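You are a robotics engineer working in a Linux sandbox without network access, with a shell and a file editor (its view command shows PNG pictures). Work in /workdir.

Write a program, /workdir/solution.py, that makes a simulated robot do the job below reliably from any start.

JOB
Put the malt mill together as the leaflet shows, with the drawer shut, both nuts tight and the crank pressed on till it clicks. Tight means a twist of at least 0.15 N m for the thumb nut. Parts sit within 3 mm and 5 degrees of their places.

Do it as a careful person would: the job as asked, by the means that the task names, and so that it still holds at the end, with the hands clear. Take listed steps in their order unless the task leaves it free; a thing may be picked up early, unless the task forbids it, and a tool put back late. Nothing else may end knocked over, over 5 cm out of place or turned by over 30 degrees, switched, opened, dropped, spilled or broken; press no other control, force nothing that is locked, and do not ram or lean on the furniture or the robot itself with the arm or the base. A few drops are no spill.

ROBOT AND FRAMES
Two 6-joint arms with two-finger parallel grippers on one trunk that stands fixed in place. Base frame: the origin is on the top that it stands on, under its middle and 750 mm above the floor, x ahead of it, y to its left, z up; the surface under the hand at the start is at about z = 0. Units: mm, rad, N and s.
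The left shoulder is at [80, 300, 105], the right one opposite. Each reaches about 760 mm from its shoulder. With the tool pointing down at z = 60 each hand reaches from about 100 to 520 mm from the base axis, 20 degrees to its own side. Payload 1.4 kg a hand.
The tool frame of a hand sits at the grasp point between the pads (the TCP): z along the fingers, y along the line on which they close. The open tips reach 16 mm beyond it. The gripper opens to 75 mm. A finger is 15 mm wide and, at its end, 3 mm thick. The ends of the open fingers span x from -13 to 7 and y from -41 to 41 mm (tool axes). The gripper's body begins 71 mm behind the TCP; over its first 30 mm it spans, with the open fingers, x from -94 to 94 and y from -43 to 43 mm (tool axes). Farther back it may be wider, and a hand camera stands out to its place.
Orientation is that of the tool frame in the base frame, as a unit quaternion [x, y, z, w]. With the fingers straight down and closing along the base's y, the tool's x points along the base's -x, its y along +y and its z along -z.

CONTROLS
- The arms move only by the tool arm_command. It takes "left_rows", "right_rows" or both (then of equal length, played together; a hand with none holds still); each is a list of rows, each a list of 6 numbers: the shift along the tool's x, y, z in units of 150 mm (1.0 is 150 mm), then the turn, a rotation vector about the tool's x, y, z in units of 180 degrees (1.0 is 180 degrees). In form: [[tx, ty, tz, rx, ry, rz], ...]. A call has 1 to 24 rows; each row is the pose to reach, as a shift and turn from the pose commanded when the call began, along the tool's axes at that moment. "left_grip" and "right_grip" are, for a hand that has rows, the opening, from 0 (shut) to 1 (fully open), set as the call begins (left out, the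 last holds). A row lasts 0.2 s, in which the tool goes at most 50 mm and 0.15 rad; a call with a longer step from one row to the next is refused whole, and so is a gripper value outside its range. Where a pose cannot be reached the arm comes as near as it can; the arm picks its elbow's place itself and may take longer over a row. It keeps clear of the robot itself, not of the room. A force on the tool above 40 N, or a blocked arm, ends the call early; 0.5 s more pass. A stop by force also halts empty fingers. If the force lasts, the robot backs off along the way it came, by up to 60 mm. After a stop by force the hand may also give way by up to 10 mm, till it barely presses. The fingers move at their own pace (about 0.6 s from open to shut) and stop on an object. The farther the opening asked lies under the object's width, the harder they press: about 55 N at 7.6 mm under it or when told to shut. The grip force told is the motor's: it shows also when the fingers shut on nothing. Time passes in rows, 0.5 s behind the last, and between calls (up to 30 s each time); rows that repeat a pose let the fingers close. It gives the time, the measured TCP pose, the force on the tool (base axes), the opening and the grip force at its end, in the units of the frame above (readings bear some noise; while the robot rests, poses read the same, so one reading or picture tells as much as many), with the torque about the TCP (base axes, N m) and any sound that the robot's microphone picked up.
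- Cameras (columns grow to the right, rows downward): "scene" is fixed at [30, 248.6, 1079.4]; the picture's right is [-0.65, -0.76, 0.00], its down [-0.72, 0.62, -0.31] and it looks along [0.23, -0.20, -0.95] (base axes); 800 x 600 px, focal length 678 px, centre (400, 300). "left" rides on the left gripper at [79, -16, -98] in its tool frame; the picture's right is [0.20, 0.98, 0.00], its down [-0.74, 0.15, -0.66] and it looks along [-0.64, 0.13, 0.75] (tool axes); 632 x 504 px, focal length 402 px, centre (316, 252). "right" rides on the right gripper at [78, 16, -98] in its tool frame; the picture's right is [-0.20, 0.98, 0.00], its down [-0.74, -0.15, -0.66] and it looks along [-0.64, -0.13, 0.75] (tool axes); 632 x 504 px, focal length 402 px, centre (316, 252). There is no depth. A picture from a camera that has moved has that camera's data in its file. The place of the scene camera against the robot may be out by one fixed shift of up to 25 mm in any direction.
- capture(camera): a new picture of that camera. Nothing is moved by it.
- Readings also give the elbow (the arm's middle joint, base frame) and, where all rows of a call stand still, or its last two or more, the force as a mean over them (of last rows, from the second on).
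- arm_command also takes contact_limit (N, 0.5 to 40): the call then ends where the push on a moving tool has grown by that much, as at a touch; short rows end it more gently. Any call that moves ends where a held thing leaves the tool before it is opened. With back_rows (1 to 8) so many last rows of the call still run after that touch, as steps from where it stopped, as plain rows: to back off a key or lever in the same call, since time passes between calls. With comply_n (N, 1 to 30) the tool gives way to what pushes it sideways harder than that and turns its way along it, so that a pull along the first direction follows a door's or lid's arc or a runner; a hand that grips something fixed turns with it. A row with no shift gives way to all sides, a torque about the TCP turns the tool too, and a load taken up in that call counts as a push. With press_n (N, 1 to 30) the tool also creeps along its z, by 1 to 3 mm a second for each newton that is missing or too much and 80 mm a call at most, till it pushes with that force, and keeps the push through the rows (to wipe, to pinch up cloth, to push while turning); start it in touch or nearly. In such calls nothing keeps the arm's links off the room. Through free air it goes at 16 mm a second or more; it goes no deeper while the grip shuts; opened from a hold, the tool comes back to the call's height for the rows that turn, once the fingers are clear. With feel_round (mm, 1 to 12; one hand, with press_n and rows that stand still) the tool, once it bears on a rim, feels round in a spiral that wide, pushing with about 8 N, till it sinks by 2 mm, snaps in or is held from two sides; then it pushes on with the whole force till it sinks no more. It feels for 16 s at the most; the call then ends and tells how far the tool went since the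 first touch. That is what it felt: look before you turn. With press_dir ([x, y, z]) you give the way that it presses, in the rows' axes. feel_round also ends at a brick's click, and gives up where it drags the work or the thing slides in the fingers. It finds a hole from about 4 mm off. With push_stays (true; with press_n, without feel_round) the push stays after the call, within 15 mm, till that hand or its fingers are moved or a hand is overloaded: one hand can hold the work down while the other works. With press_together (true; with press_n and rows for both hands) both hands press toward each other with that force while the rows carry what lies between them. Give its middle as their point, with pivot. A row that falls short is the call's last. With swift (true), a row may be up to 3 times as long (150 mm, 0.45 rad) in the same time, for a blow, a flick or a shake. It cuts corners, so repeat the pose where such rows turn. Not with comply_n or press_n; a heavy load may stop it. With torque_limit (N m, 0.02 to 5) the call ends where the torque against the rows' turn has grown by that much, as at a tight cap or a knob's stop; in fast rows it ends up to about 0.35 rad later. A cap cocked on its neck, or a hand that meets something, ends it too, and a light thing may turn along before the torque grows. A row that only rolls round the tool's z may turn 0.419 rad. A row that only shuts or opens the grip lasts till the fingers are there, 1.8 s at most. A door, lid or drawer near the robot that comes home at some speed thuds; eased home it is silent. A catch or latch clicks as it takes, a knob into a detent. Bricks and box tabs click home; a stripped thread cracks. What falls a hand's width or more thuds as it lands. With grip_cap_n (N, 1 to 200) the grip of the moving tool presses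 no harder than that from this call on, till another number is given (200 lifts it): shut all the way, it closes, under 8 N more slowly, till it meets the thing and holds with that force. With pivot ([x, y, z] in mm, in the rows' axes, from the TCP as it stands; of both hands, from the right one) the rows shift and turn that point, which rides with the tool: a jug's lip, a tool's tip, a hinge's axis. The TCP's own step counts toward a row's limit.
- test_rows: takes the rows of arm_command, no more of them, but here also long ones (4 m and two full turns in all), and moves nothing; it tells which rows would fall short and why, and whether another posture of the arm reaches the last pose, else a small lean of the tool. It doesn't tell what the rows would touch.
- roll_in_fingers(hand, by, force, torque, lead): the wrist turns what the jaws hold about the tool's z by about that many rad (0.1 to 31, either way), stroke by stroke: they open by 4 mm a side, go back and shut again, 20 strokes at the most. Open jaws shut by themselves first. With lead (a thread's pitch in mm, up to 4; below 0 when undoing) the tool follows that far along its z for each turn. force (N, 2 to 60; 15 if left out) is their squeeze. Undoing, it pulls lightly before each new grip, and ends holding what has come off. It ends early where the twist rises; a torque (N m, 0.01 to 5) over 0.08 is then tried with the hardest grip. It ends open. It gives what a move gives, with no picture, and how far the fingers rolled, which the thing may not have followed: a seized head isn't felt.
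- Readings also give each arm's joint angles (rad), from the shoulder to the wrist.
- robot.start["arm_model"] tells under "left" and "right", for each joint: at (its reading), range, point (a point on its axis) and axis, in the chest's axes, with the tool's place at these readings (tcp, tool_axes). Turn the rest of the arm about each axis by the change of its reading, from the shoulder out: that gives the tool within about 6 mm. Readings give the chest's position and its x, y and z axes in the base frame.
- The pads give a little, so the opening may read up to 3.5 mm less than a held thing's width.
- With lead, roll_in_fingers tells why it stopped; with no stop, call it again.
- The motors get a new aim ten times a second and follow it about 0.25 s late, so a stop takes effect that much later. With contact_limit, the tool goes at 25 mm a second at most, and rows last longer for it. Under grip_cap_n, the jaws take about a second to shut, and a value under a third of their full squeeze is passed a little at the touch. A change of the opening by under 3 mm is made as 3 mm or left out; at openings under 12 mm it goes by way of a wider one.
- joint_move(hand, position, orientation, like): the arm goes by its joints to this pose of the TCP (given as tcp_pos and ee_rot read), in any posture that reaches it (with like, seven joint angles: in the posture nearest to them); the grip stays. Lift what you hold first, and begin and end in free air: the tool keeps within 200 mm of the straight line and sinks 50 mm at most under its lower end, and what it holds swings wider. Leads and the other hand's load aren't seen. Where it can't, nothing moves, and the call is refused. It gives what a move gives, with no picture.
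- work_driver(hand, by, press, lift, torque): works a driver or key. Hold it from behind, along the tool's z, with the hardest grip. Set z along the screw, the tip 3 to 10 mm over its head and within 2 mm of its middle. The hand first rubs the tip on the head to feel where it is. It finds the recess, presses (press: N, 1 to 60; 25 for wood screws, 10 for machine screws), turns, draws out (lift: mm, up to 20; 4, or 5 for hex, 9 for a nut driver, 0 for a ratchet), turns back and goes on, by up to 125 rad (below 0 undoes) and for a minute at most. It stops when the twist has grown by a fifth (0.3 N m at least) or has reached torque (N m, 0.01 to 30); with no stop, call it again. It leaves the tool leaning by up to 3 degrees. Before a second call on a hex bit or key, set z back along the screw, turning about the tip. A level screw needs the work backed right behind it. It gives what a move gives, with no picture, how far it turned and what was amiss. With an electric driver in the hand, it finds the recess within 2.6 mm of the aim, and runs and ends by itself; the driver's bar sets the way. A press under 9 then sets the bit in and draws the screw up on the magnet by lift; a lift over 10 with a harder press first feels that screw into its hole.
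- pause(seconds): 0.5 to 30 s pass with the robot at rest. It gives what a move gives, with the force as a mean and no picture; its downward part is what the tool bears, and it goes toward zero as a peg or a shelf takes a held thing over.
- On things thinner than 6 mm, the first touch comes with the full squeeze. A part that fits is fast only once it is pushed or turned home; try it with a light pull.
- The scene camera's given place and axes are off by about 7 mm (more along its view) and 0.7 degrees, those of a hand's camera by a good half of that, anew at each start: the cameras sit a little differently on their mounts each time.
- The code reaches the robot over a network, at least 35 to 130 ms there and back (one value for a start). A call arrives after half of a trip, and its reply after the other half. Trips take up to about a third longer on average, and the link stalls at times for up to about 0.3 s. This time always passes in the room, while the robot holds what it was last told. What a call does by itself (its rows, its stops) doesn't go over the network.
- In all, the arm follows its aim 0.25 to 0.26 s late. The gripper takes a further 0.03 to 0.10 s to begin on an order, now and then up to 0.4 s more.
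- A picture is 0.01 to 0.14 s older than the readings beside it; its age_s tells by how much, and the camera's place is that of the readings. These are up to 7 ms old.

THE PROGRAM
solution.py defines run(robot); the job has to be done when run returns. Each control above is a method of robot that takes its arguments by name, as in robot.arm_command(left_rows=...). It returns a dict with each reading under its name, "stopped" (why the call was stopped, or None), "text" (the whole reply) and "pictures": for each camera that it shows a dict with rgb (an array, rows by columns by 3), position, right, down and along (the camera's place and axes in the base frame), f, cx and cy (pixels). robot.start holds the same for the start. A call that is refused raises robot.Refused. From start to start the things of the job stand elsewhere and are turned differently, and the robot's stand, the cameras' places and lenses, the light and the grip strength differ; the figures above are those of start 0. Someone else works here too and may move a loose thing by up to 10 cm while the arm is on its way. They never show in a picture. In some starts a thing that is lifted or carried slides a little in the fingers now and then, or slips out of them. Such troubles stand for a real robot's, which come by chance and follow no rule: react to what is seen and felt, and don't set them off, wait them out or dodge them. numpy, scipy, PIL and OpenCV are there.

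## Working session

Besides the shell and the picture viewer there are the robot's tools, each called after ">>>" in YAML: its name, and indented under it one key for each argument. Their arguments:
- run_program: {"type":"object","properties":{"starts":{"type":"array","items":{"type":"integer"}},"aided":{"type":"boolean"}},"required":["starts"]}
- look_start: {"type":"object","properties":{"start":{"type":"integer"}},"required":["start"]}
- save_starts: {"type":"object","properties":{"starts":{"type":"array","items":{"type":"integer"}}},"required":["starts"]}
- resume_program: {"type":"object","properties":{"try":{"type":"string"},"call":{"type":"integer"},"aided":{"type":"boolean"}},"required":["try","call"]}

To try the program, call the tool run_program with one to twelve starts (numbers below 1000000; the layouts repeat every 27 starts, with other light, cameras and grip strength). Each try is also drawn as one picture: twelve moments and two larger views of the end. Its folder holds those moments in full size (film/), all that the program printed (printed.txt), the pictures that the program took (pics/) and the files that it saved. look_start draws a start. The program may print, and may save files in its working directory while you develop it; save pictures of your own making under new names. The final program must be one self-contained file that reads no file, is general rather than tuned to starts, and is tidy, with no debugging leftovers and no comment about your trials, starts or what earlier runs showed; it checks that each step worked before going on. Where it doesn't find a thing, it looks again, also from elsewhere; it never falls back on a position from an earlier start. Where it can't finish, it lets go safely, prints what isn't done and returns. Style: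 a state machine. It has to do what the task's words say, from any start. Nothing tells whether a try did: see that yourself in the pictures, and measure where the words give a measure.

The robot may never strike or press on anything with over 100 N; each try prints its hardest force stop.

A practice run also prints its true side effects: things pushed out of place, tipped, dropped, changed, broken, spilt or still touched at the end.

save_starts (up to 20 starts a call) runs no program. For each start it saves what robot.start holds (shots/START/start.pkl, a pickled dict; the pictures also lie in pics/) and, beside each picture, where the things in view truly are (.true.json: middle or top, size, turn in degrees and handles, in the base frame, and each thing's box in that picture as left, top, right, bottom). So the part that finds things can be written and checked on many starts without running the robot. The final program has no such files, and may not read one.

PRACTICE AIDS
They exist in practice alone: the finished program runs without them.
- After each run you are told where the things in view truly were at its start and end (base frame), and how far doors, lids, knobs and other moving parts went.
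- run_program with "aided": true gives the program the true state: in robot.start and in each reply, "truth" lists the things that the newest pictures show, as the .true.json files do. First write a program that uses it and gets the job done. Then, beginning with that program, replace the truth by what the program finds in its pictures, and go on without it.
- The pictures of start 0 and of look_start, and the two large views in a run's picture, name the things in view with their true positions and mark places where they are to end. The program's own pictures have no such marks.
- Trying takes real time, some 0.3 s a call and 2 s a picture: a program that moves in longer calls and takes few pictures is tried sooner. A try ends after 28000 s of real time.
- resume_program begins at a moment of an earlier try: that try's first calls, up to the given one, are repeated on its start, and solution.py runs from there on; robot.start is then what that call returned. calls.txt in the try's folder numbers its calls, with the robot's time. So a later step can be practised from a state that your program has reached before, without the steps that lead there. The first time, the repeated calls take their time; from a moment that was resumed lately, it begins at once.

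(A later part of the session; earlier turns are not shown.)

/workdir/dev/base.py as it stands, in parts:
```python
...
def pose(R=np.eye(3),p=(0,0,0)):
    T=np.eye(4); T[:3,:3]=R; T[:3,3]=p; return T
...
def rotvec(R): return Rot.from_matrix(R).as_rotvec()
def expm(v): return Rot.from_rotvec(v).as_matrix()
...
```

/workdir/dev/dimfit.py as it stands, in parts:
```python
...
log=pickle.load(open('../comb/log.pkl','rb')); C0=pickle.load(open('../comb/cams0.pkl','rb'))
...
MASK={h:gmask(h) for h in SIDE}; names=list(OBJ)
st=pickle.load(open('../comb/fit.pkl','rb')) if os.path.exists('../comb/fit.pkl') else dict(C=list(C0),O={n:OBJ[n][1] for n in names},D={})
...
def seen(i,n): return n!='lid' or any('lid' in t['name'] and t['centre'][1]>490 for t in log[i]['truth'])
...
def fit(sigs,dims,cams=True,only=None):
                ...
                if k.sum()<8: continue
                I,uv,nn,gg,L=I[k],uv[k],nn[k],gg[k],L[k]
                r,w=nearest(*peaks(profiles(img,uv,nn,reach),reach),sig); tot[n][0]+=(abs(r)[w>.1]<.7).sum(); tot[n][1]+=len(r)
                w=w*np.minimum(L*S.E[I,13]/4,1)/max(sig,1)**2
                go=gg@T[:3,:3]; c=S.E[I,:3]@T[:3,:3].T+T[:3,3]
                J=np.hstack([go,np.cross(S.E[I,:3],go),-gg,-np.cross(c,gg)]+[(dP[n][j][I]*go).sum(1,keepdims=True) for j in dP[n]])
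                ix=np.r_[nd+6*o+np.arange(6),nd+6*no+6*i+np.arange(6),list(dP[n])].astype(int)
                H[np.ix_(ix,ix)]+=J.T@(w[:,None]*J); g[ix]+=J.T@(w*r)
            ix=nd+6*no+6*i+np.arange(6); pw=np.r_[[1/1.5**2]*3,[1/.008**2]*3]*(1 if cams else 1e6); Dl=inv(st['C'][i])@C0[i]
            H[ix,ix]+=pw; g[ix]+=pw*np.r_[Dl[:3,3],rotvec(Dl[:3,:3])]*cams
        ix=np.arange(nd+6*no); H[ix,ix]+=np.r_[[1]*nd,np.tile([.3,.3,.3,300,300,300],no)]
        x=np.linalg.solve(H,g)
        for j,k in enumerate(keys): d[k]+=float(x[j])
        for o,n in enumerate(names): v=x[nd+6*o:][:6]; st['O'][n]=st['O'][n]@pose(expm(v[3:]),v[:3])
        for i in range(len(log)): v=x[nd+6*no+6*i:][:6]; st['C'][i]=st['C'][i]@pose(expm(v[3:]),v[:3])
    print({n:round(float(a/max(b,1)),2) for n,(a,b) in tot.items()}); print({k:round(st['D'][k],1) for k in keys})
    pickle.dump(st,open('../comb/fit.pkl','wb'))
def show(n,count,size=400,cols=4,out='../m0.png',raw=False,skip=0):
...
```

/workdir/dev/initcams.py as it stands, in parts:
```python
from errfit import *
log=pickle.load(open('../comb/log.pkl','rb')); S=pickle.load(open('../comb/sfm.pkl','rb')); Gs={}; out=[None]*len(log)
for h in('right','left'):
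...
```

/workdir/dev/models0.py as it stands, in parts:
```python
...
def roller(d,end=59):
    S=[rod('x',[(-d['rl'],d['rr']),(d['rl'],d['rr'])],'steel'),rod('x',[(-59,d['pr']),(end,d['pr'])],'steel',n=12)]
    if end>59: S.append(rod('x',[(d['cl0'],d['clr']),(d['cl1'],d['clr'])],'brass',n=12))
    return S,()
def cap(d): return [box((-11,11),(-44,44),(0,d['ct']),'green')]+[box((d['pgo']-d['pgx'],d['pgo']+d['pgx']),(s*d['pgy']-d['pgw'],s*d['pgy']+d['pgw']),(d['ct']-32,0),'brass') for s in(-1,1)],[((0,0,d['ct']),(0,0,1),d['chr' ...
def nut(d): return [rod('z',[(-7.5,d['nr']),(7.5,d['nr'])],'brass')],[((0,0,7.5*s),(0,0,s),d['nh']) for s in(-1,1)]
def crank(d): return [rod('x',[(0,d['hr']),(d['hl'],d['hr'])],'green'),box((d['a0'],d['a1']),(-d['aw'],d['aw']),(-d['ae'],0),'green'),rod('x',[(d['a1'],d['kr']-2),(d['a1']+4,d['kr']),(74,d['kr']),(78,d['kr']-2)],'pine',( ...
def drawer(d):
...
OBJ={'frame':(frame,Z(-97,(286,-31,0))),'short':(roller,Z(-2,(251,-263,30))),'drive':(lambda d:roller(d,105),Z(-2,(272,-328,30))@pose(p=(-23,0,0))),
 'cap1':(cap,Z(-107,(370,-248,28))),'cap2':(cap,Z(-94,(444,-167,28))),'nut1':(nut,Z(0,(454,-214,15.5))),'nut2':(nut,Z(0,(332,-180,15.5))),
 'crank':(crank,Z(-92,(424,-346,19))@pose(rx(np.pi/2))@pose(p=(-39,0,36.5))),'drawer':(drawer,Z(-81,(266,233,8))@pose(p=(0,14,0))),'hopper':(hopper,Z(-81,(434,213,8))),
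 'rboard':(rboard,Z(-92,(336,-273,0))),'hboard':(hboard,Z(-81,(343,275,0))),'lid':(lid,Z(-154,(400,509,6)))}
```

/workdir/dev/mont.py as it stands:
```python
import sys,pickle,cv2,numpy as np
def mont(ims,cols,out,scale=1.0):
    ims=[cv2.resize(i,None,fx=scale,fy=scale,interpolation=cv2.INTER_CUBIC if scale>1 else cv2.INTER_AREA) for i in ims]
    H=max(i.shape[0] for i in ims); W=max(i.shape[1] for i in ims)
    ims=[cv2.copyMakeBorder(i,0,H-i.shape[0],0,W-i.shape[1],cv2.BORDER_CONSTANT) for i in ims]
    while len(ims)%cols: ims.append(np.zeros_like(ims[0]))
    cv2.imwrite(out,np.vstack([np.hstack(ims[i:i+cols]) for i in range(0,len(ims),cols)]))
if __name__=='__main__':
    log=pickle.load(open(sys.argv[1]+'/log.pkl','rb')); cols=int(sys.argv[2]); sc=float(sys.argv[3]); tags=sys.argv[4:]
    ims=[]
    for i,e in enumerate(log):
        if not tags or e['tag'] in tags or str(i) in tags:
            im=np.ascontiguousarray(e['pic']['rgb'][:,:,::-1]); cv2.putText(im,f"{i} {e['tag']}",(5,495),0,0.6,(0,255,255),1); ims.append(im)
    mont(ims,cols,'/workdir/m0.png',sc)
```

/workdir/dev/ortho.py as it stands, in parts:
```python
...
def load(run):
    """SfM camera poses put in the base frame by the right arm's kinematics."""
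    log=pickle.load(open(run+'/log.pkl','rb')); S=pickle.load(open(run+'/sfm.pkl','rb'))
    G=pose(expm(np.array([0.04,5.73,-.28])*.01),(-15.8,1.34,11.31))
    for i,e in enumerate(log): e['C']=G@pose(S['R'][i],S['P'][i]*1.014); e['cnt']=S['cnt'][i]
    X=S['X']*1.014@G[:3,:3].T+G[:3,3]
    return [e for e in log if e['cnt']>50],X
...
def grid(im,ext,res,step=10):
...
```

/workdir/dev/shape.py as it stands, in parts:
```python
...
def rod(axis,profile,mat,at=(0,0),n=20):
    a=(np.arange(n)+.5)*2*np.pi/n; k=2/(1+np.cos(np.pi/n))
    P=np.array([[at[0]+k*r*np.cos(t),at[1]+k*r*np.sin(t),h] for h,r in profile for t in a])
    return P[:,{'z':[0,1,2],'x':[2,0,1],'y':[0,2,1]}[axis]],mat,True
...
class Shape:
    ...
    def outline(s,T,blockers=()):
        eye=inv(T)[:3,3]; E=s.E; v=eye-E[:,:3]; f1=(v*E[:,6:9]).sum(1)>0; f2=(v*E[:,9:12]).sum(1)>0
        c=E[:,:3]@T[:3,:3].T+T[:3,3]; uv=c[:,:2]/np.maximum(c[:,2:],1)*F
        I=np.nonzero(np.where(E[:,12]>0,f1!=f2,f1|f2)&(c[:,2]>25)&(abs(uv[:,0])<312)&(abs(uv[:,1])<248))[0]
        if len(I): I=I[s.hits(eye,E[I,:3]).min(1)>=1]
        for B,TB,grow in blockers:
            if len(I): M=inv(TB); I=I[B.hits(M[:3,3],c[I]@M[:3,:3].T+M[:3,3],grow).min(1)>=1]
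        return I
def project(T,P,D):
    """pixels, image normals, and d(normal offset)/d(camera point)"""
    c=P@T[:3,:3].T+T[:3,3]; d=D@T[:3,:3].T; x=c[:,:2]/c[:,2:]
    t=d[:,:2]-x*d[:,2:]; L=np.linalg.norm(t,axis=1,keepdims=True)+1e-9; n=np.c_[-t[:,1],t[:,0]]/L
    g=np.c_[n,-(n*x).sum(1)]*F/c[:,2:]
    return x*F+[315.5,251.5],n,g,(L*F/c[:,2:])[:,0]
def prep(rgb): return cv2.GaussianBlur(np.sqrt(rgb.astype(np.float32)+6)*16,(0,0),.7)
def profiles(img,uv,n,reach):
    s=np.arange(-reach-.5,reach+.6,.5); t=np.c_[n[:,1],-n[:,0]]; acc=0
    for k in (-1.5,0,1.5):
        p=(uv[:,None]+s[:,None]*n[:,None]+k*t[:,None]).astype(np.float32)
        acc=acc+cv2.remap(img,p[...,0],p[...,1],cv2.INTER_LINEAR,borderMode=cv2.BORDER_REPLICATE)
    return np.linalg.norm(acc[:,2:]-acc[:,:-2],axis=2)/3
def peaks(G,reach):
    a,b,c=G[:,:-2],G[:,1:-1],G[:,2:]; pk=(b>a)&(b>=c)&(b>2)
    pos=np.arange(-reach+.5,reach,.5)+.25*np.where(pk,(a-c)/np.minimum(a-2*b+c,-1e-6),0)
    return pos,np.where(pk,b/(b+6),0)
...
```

View /workdir/m0.png

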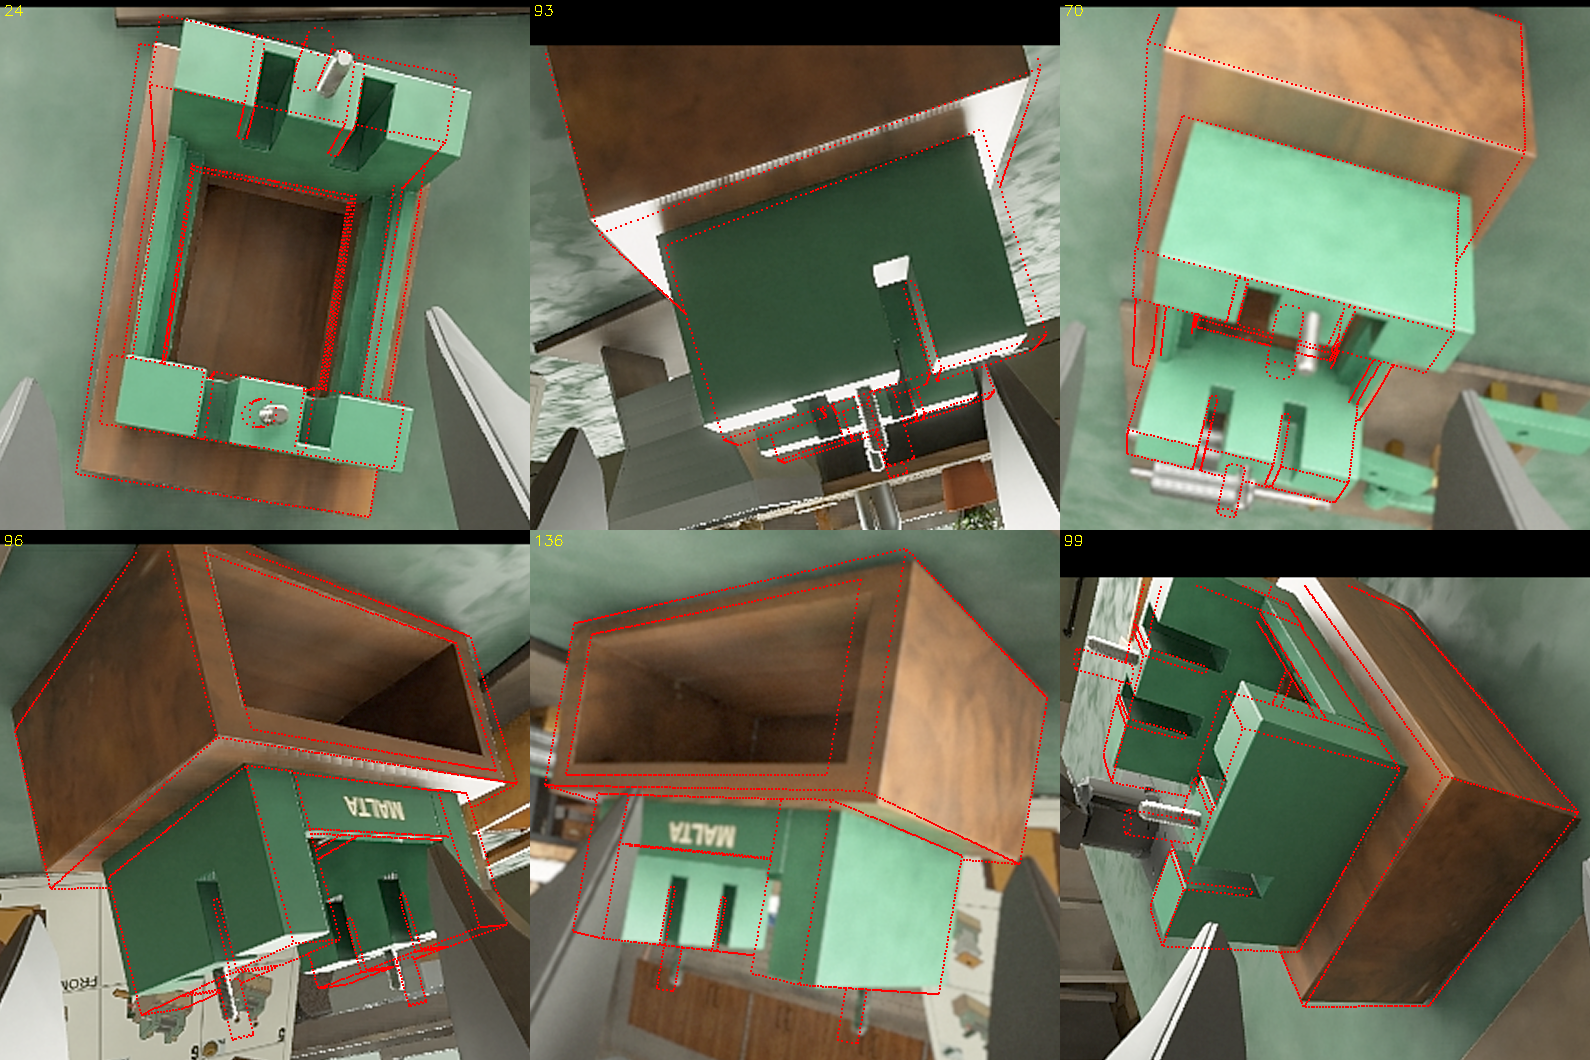

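```bash
cd /workdir/dev; cat > tomo.py <<'E'
from dimfit import *
from ortho import grid
from scipy.optimize import minimize
from scipy.ndimage import maximum_filter
cnt=pickle.load(open('../comb/sfm.pkl','rb'))['cnt']
GR={}
def grads(i):
    if i not in GR:
        im=prep(log[i]['pic']['rgb']); gx=cv2.Sobel(im,cv2.CV_32F,1,0)/8; gy=cv2.Sobel(im,cv2.CV_32F,0,1)/8
        J=np.stack([(gx*gx).sum(2),(gx*gy).sum(2),(gy*gy).sum(2)],2); J/=(J[...,:1]+J[...,2:]+1e-6); m=np.sqrt((gx*gx+gy*gy).sum(2))
        lm=cv2.dilate(m,np.ones((5,5))); J*=((m/(lm+1e-3))**3*m/(m+4)*(MASK[log[i]['hand']]>0))[...,None]; GR[i]=J.astype(np.float32)
    return GR[i]
def resp(i,T,P,Dv):
    uv,n,_,L=project(T,P,Dv); uv=uv.astype(np.float32); k=len(uv); pad=-k%100
    u=np.r_[uv,np.zeros((pad,2),np.float32)].reshape(-1,100,2)
    J=cv2.remap(grads(i),u[...,0],u[...,1],cv2.INTER_LINEAR).reshape(-1,3)[:k]
    a=J[:,0]*n[:,0]**2+2*J[:,1]*n[:,0]*n[:,1]+J[:,2]*n[:,1]**2; s=J[:,0]+J[:,2]+1e-6
    return a*(a/s)**6*((P@T[2,:3]+T[2,3])>20)
def section(O,axis,along,ext,cams,res=.3,n=8):
    u,v=np.meshgrid(np.arange(ext[0],ext[1],res),np.arange(ext[3],ext[2],-res)); acc=0; o=[a for a in range(3) if a!=axis]
    for i,C in cams:
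        T=inv(C)@O; s=0
        for t in np.linspace(*along,n):
            P=np.zeros((u.size,3)); P[:,o[0]]=u.ravel(); P[:,o[1]]=v.ravel(); P[:,axis]=t; s=s+resp(i,T,P,np.eye(3)[[axis]*len(P)])/n
        acc=acc+s**2
    acc=acc.reshape(u.shape); pk=(acc==maximum_filter(acc,7))&(acc>acc.max()*.2)
    L=sorted(zip(-acc[pk],u[pk],v[pk]))[:22]; print('xyz'[axis],along,' '.join(f'({a:.1f},{b:.1f})' for _,a,b in sorted(L,key=lambda a:a[1])))
    return grid(np.repeat((255*(acc/acc.max())**.8).astype(np.uint8)[...,None],3,2),ext,res)
E
cat > t1.py <<'E'
from tomo import *
cams=[(i,C0[i]) for i in range(len(log)) if cnt[i]>100]
O=st['O']['frame']; print(O[:3,3],np.degrees(rotvec(rz(np.radians(97))@O[:3,:3])))
ims=[section(O,1,(28,44),(-95,95,-5,160),cams,.36,6),section(O,0,(-35,35),(-70,70,-5,160),cams,.36,8),section(O,0,(46,58),(-70,70,60,160),cams,.36,4)]
ims+=[section(O,2,(115,128),(-95,95,-70,70),cams,.36,5),section(O,2,(15,55),(-95,95,-70,70),cams,.36,6),section(O,2,(140,150),(-95,95,-70,70),cams,.36,4)]
mont(ims,3,'../m0.png')
E
time python3 t1.py
```

```text
[290.98 -36.3    0.31] [ 1.14 -0.33 -0.07]
y (28, 44) (-86.7,13.1) (-85.6,7.0) (-84.2,-0.2) (-82.4,71.4) (-63.0,71.8) (-61.9,130.5) (-55.4,43.0) (-51.8,39.4) (-40.6,129.8) (43.6,130.5) (62.0,124.7) (64.5,70.7) (64.8,129.8) (85.4,-2.4)
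x (-35, 35) (-63.5,33.6) (-61.7,43.0) (-60.6,28.6) (-59.2,10.2) (-57.4,65.0) (-56.0,74.7) (-55.2,81.2) (-54.5,84.4) (-53.1,92.0) (-44.8,83.7) (-44.4,75.4) (-44.4,91.6) (-43.7,97.7) (-40.1,47.0) (-37.6,97.4) (-35.8,92.0) (-29.0,86.2) (44.1,91.2) (47.0,93.4) (52.0,93.4) (53.5,85.5) (63.2,71.1)
x (46, 58) (-57.4,73.6) (-45.5,75.0) (-43.0,132.6) (-17.1,131.6) (-8.1,100.6) (-6.6,131.6) (15.7,130.5) (26.5,129.8) (52.4,128.7) (61.8,69.3)
z (115, 128) (-64.0,-40.9) (-62.2,54.9) (-42.8,-41.2) (-42.1,-15.3) (-41.7,17.8) (-41.4,-4.9) (-40.6,28.2) (-40.6,54.2) (-34.5,22.5) (41.1,-43.4) (41.4,-17.1) (42.2,-6.7) (42.9,16.4) (43.2,52.7) (43.6,26.4) (62.3,-43.8) (63.4,-17.8) (63.8,-6.7) (65.2,51.3)
z (15, 55) (-85.6,-56.0) (-83.1,63.5) (-79.5,-53.5) (-71.2,-56.4) (-60.8,-57.8) (-60.4,-59.6) (-57.6,-57.8) (-13.6,-59.2) (-9.3,-59.6) (-6.4,-59.6) (-2.5,-60.0) (6.2,-60.0) (12.3,-60.0) (14.8,-60.0) (54.8,-61.0) (59.4,-61.0) (63.4,-61.0) (69.9,-60.3) (73.8,-61.8) (82.8,-60.0) (86.1,59.2) (89.0,52.0)
z (140, 150) (-55.0,9.9) (-54.3,4.8) (-49.6,9.5) (-43.5,4.8) (-19.4,-4.2) (-15.1,5.9) (-14.7,-2.7) (-12.9,-21.1) (-12.6,-1.6) (-11.5,7.4) (-11.1,24.6) (-9.3,-6.3) (-9.0,-32.6) (-8.6,-0.2) (-4.3,9.9) (-1.0,11.0) (1.1,11.7) (46.5,4.1) (50.4,3.4) (50.4,7.0) (51.9,3.8) (53.7,2.0)
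real	1m39.001s
user	3m13.134s
sys	0m1.881s
```

View /workdir/m0.png

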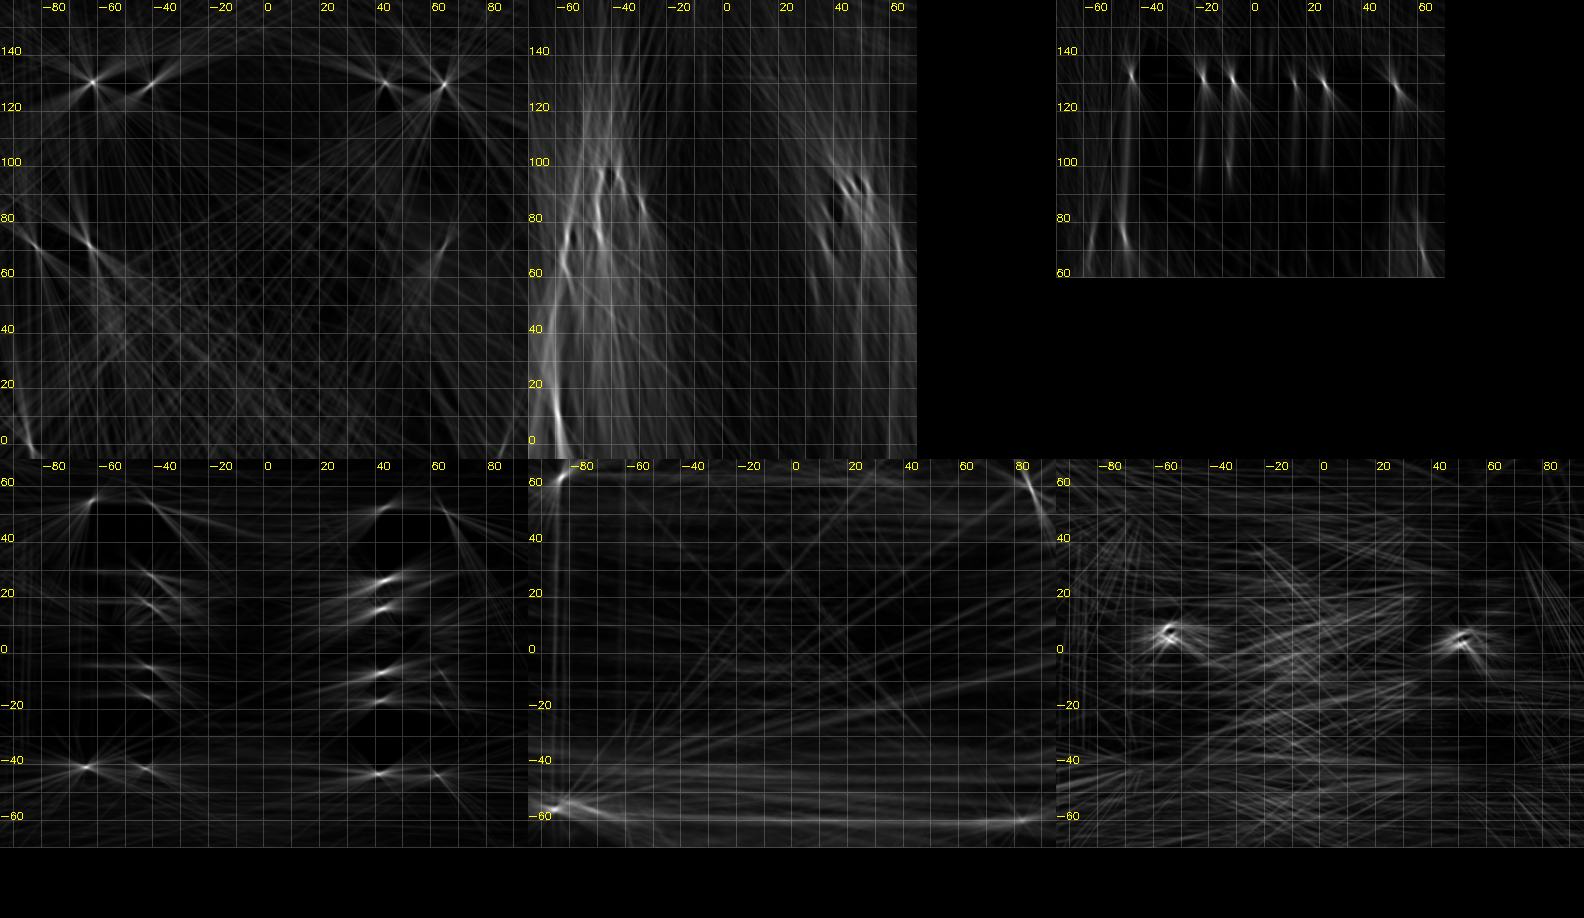

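```bash
cd /workdir/dev; cat >> dimfit.py <<'E'
from scipy.ndimage import gaussian_filter1d
def cem(J,pos,stg,cov,reach,rng=np.random.default_rng(0),w=None):
    n=len(J); resp=np.zeros((n,4*reach+1),np.float32); resp[:,2:-2]=stg[:,1:-1]**2; mean=np.zeros(6); L=np.linalg.cholesky(cov); Pi=np.linalg.inv(cov); rows=np.arange(n)*resp.shape[1]
    w=np.ones(n) if w is None else w
    for it in range(9):
        spread=np.median(np.linalg.norm(J@L,axis=1)); s=max(.6,.35*spread)
        k=np.exp(-.5*(np.arange(-int(5*s),int(5*s)+1)/2/s)**2); R=np.zeros_like(resp)
        for j,a in enumerate(k): R=np.maximum(R,a*np.roll(resp,j-len(k)//2,1))
        X=mean+rng.normal(size=(1500,6))@L.T; idx=np.clip(np.rint(2*(X@J.T+reach)),0,4*reach).astype(int)
        sc=R.ravel()[idx+rows]@w-.25*((X@Pi)*X).sum(1); el=X[np.argsort(-sc)[:60]]
        mean=el.mean(0); L=np.linalg.cholesky(np.cov(el.T)*1.3+cov*1e-5)
    return mean
def recam(which,only,sd=(2,.012)):
    SH={n:Shape(*OBJ[n][0](st['D']),step=3) for n in names}
    for i in which:
        e=log[i]; img=prep(e['pic']['rgb']); Ci=inv(st['C'][i]); A=[]
        for n in only:
            if not seen(i,n): continue
            T=Ci@st['O'][n]; S=SH[n]; I=S.outline(T,[(SH[m],Ci@st['O'][m],0) for m in names if m!=n and seen(i,m) and 'board' not in m])
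            if not len(I): continue
            uv,nn,gg,L=project(T,S.E[I,:3],S.E[I,3:6]); c=S.E[I,:3]@T[:3,:3].T+T[:3,3]; k=MASK[e['hand']][uv[:,1].astype(int),uv[:,0].astype(int)]>0
            A.append(np.c_[uv,nn,-gg,-np.cross(c,gg),np.minimum(L*S.E[I,13]/5,1)][k])
        A=np.vstack(A) if A else []
        if len(A)<30: continue
        A=A[::1+len(A)//500]
        v=cem(A[:,4:10],*peaks(profiles(img,A[:,:2],A[:,2:4],20),20),np.diag([sd[0]**2]*3+[sd[1]**2]*3),20,w=A[:,10]); st['C'][i]=st['C'][i]@pose(expm(v[3:]),v[:3])
E
cat > t2.py <<'E'
from dimfit import *
import dimfit
O=st['O']['frame']@pose(rz(np.radians(-1.1))@rx(np.radians(-2.3))@ry(np.radians(.4)),(-.4,0,-.7))
G=OBJ['frame'][1]@inv(O); c=pickle.load(open('../comb/cams0.pkl','rb'))
if not os.path.exists('../comb/cams00.pkl'):
    pickle.dump(c,open('../comb/cams00.pkl','wb')); c=[G@x for x in c]; pickle.dump(c,open('../comb/cams0.pkl','wb'))
C0[:]=c; st['C']=list(c); st['O']={n:OBJ[n][1] for n in names}; st['D']=dict(D)
st['D'].update(fz=72,fc=64,fw=73,fb=8,cx0=42,cx1=64,cy=48,cz=132,sy=16.5,sw=5.3,sx=59.5,sz=100,ry0=33,ry1=42,ry2=48,rz0=84,rz1=96,stx=53,str=3,fox=42,foy=33)
cnt=pickle.load(open('../comb/sfm.pkl','rb'))['cnt']
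recam(range(len(log)),['frame','rboard','hboard','cap1','cap2','drive'])
fit([2,1.5,1.5,1],[],only=['frame','rboard','hboard','cap1','cap2','drive'])
fit([1.5,1,1,1],list(D)[:19],only=['frame','rboard','hboard','cap1','cap2','drive'])
for n in names: print(n,st['O'][n][:3,3]-OBJ[n][1][:3,3],np.degrees(rotvec(st['O'][n][:3,:3]@OBJ[n][1][:3,:3].T))) if n in('frame','rboard','hboard','cap1') else 0
show('frame',6,530,3)
E
time python3 t2.py
```

```text
{'frame': 0.71, 'short': 0.0, 'drive': 0.54, 'cap1': 0.75, 'cap2': 0.8, 'nut1': 0.0, 'nut2': 0.0, 'crank': 0.0, 'drawer': 0.0, 'hopper': 0.0, 'rboard': 0.77, 'hboard': 0.81, 'lid': 0.0}
{}
{'frame': 0.83, 'short': 0.0, 'drive': 0.56, 'cap1': 0.75, 'cap2': 0.81, 'nut1': 0.0, 'nut2': 0.0, 'crank': 0.0, 'drawer': 0.0, 'hopper': 0.0, 'rboard': 0.79, 'hboard': 0.83, 'lid': 0.0}
{'fz': 73.1, 'fb': 7.3, 'fc': 61.2, 'fw': 71.6, 'fr': 50.0, 'fox': 42.2, 'foy': 34.3, 'cx0': 42.3, 'cx1': 63.9, 'cy': 48.0, 'cz': 132.2, 'sy': 16.6, 'sw': 5.3, 'sx': 60.1, 'sz': 101.5, 'ry0': 33.4, 'ry1': 42.7, 'ry2': 48.0, 'rz0': 85.8}
frame [ 0.5   0.29 -0.95] [-0.07  0.25 -0.25]
cap1 [-1.07 -0.34 -2.75] [ 0.13  0.17 -0.81]
rboard [-1.47 -1.24 -3.19] [-0.02  0.15 -0.64]
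hboard [ 1.68  0.67 -4.47] [-0.15  0.27 -0.39]
real	0m47.284s
user	1m28.334s
sys	0m1.129s
```

View /workdir/m0.png

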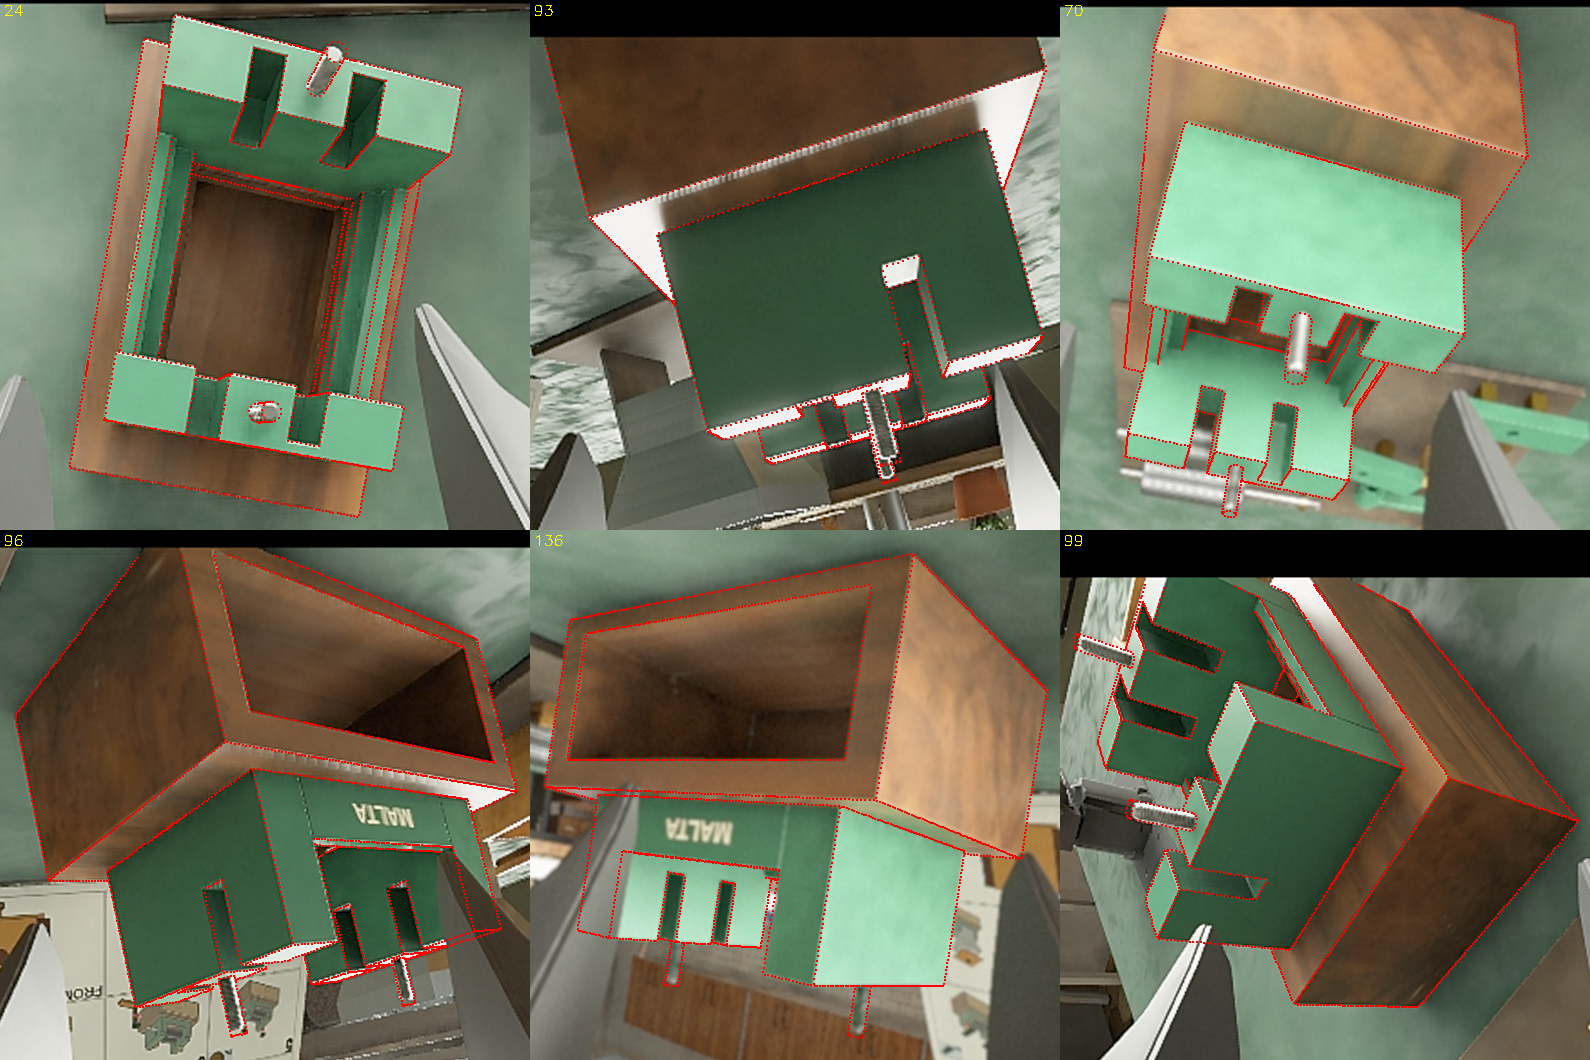

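```bash
cd /workdir/dev
cat > t3.py <<'E'
from dimfit import *
st['O']['frame']; 
for n in names:
    if n not in('frame','rboard','hboard','cap1','cap2','drive'):
        b='hboard' if n in('drawer','hopper','lid') else 'rboard'
        st['O'][n]=st['O'][b]@inv(OBJ[b][1])@OBJ[n][1]
pickle.dump(st,open('../comb/fit.pkl','wb'))
ims=show('cap1',5,320,out=None,raw=True)+show('nut2',5,320,out=None,raw=True)+show('crank',5,320,out=None,raw=True)+show('drive',5,320,out=None,raw=True)
mont(ims,5,'../m0.png')
E
time python3 t3.py
```

```text
real	0m0.945s
user	0m1.187s
sys	0m0.147s
```

View /workdir/m0.png

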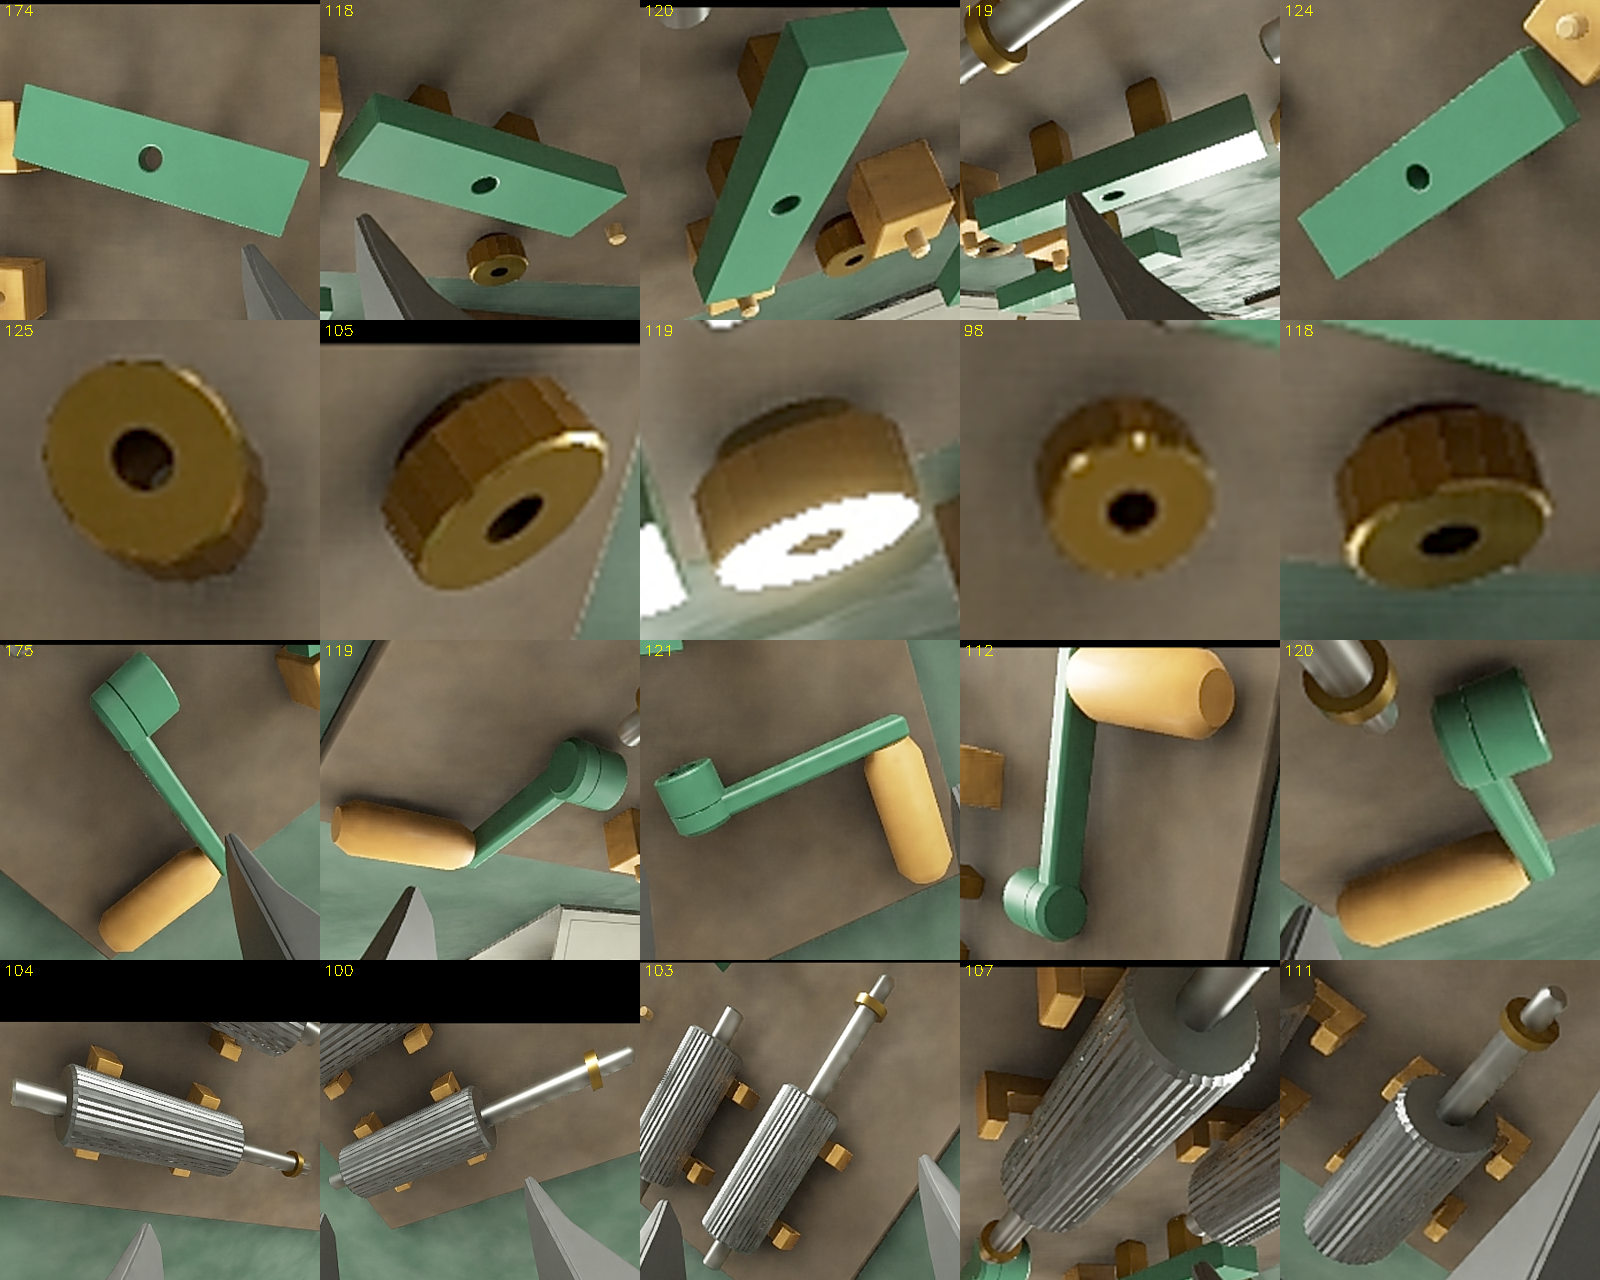

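```bash
cd /workdir/dev; python3 - <<'E'
s=open('models0.py').read()
s=s.replace(" bx=30)"," rch=1.5,tr=4.5,ncr=7,ncz=-2.5,hc=1,kc=3,kcl=6,k1=78,pe=59,de=105)")
s=s.replace("S=[rod('x',[(-d['rl'],d['rr']),(d['rl'],d['rr'])],'steel'),rod('x',[(-59,d['pr']),(end,d['pr'])],'steel',n=12)]","S=[rod('x',[(-d['rl'],d['rr']-d['rch']),(d['rch']-d['rl'],d['rr']),(d['rl']-d['rch'],d['rr']),(d['rl'],d['rr']-d['rch'])],'steel'),rod('x',[(-59,d['pr']),(59 if end==59 else d['cl0'],d['pr'])],'steel',n=12)]")
s=s.replace("if end>59: S.append(rod('x',[(d['cl0'],d['clr']),(d['cl1'],d['clr'])],'brass',n=12))","if end>59: S+=[rod('x',[(d['cl0'],d['clr']),(d['cl1'],d['clr'])],'brass',n=12),rod('x',[(d['cl1'],d['tr']),(105,d['tr'])],'steel',n=12)]")
s=s.replace("[rod('z',[(-7.5,d['nr']),(7.5,d['nr'])],'brass')]","[rod('z',[(d['ncz'],d['nr']),(7.5,d['nr'])],'brass'),rod('z',[(-7.5,d['ncr']),(d['ncz'],d['ncr'])],'brass')]")
s=s.replace("[(d['a1'],d['kr']-2),(d['a1']+4,d['kr']),(74,d['kr']),(78,d['kr']-2)]","[(d['a1'],d['kr']-d['kc']),(d['a1']+d['kcl'],d['kr']),(78-d['kcl'],d['kr']),(78,d['kr']-d['kc'])]")
open('models0.py','w').write(s)
E
cat >> dimfit.py <<'E'
def reobj(n,sd=(3,.04),reach=20):
    SH={m:Shape(*OBJ[m][0](st['D']),step=3) for m in names}; S=SH[n]; A=[]; PS=[]; ST=[]
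    for i,e in enumerate(log):
        if not seen(i,n): continue
        Ci=inv(st['C'][i]); T=Ci@st['O'][n]
        if np.linalg.norm(T[:3,3])>330: continue
        I=S.outline(T,[(SH[m],Ci@st['O'][m],0) for m in names if m!=n and seen(i,m) and 'board' not in m])
        if not len(I): continue
        uv,nn,gg,L=project(T,S.E[I,:3],S.E[I,3:6]); go=gg@T[:3,:3]; k=(MASK[e['hand']][uv[:,1].astype(int),uv[:,0].astype(int)]>0)&(np.random.rand(len(I))<60/len(S.E))
        if not k.any(): continue
        p,s_=peaks(profiles(prep(e['pic']['rgb']),uv[k],nn[k],reach),reach); A.append(np.c_[go,np.cross(S.E[I,:3],go)][k]); PS.append(p); ST.append(s_)
    v=cem(np.vstack(A),np.vstack(PS),np.vstack(ST),np.diag([sd[0]**2]*3+[sd[1]**2]*3),reach); st['O'][n]=st['O'][n]@pose(expm(v[3:]),v[:3]); print(n,v[:3],np.degrees(v[3:]))
E
sed -i 's/\[1\/1.5\*\*2\]\*3,\[1\/.008\*\*2\]\*3/[1\/3**2]*3,[1\/.015**2]*3/' dimfit.py
cat > t3.py <<'E'
from dimfit import *
st['D'].update(pgx=8,pgw=4.7,pgy=16.5,chr=3.5,nh=3.2,hl=21,a0=14,a1=21,aw=7,hr=11,kr=10,kl=74,cl0=91,cl1=94.5,clr=8,hx=40,hy=41,dx=70,dy0=-50,dy1=52,df=-58,dz=52,dt=5,dk0=-72,dk1=-79.5)
for n in ('short','drive','nut1','nut2','crank','drawer','hopper','lid'): reobj(n)
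K=list(D)
fit([2,1.5],[])
fit([2,2,1.5,1.5,1,1,1],K)
ims=show('cap1',4,400,out=None)[1:]+show('nut2',3,400,out=None)[1:]+show('crank',4,400,out=None)[1:]+show('drive',4,400,out=None)+show('drawer',4,400,out=None)+show('hopper',4,400,out=None)
mont(ims,4,'../m0.png')
E
time python3 t3.py
```

```text
short [1.   0.68 0.06] [-1.05 -0.07  0.06]
drive [-1.21 -0.07 -0.03] [-1.2   0.05 -0.06]
nut1 [0.15 1.15 0.14] [-1.71  0.95  0.62]
nut2 [-0.1   0.41  0.21] [-0.33 -0.79 -0.34]
crank [-1.18  0.56 -1.27] [ 0.81 -0.17 -0.09]
drawer [ 0.71 -1.49  0.41] [-0.19 -0.14 -0.04]
hopper [-1.56  0.57  1.12] [0.44 0.51 0.19]
lid [ 0.88 -0.96 -0.61] [0.49 2.13 0.59]
{'frame': 0.83, 'short': 0.49, 'drive': 0.49, 'cap1': 0.71, 'cap2': 0.79, 'nut1': 0.6, 'nut2': 0.76, 'crank': 0.55, 'drawer': 0.63, 'hopper': 0.44, 'rboard': 0.77, 'hboard': 0.8, 'lid': 0.54}
{}
{'frame': 0.83, 'short': 0.56, 'drive': 0.59, 'cap1': 0.79, 'cap2': 0.85, 'nut1': 0.66, 'nut2': 0.81, 'crank': 0.73, 'drawer': 0.78, 'hopper': 0.67, 'rboard': 0.79, 'hboard': 0.81, 'lid': 0.72}
{'fz': 73.6, 'fb': 7.4, 'fc': 60.4, 'fw': 71.5, 'fr': 50.0, 'fox': 41.8, 'foy': 36.8, 'cx0': 42.3, 'cx1': 64.0, 'cy': 48.0, 'cz': 132.6, 'sy': 16.6, 'sw': 5.3, 'sx': 60.2, 'sz': 101.9, 'ry0': 33.5, 'ry1': 42.7, 'ry2': 48.0, 'rz0': 86.1, 'rz1': 96.4, 'stx': 53.2, 'str': 2.8, 'rl': 40.6, 'rr': 15.9, 'pr': 4.5, 'cl0': 88.7, 'cl1': 92.8, 'clr': 7.8, 'ct': 12.2, 'pgy': 16.7, 'pgw': 4.8, 'pgx': 5.2, 'pgo': 0.5, 'chr': 3.5, 'nr': 10.5, 'nh': 2.9, 'hl': 20.1, 'hr': 11.0, 'a0': 13.2, 'a1': 19.6, 'aw': 6.5, 'kl': 73.3, 'kr': 11.0, 'ae': 80.7, 'dx': 70.1, 'dy0': -50.4, 'dy1': 54.1, 'dz': 51.1, 'dt': 4.7, 'db': 4.1, 'df': -58.3, 'dfx': 74.5, 'dfz0': 0.6, 'dfz1': 54.3, 'dk0': -72.2, 'dk1': -80.8, 'dkr': 9.9, 'dks': 4.7, 'dkz': 27.0, 'dkx': -0.1, 'ht': 3.2, 'hx':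 41.2, 'hy': 40.1, 'hz0': 63.8, 'hz1': 90.0, 'hz2': 125.0, 'lt': 10.3, 'lp': 56.0, 'lz': -6.0, 'lkr': 11.3, 'lk0': 21.5, 'lk1': 34.0, 'lks': 6.5, 'rch': 1.2, 'tr': 3.5, 'ncr': 6.7, 'ncz': -2.7, 'hc': 1.0, 'kc': 4.1, 'kcl': 6.9, 'k1': 78.0, 'pe': 59.0, 'de': 105.0}
real	1m0.060s
user	1m52.498s
sys	0m0.894s
```

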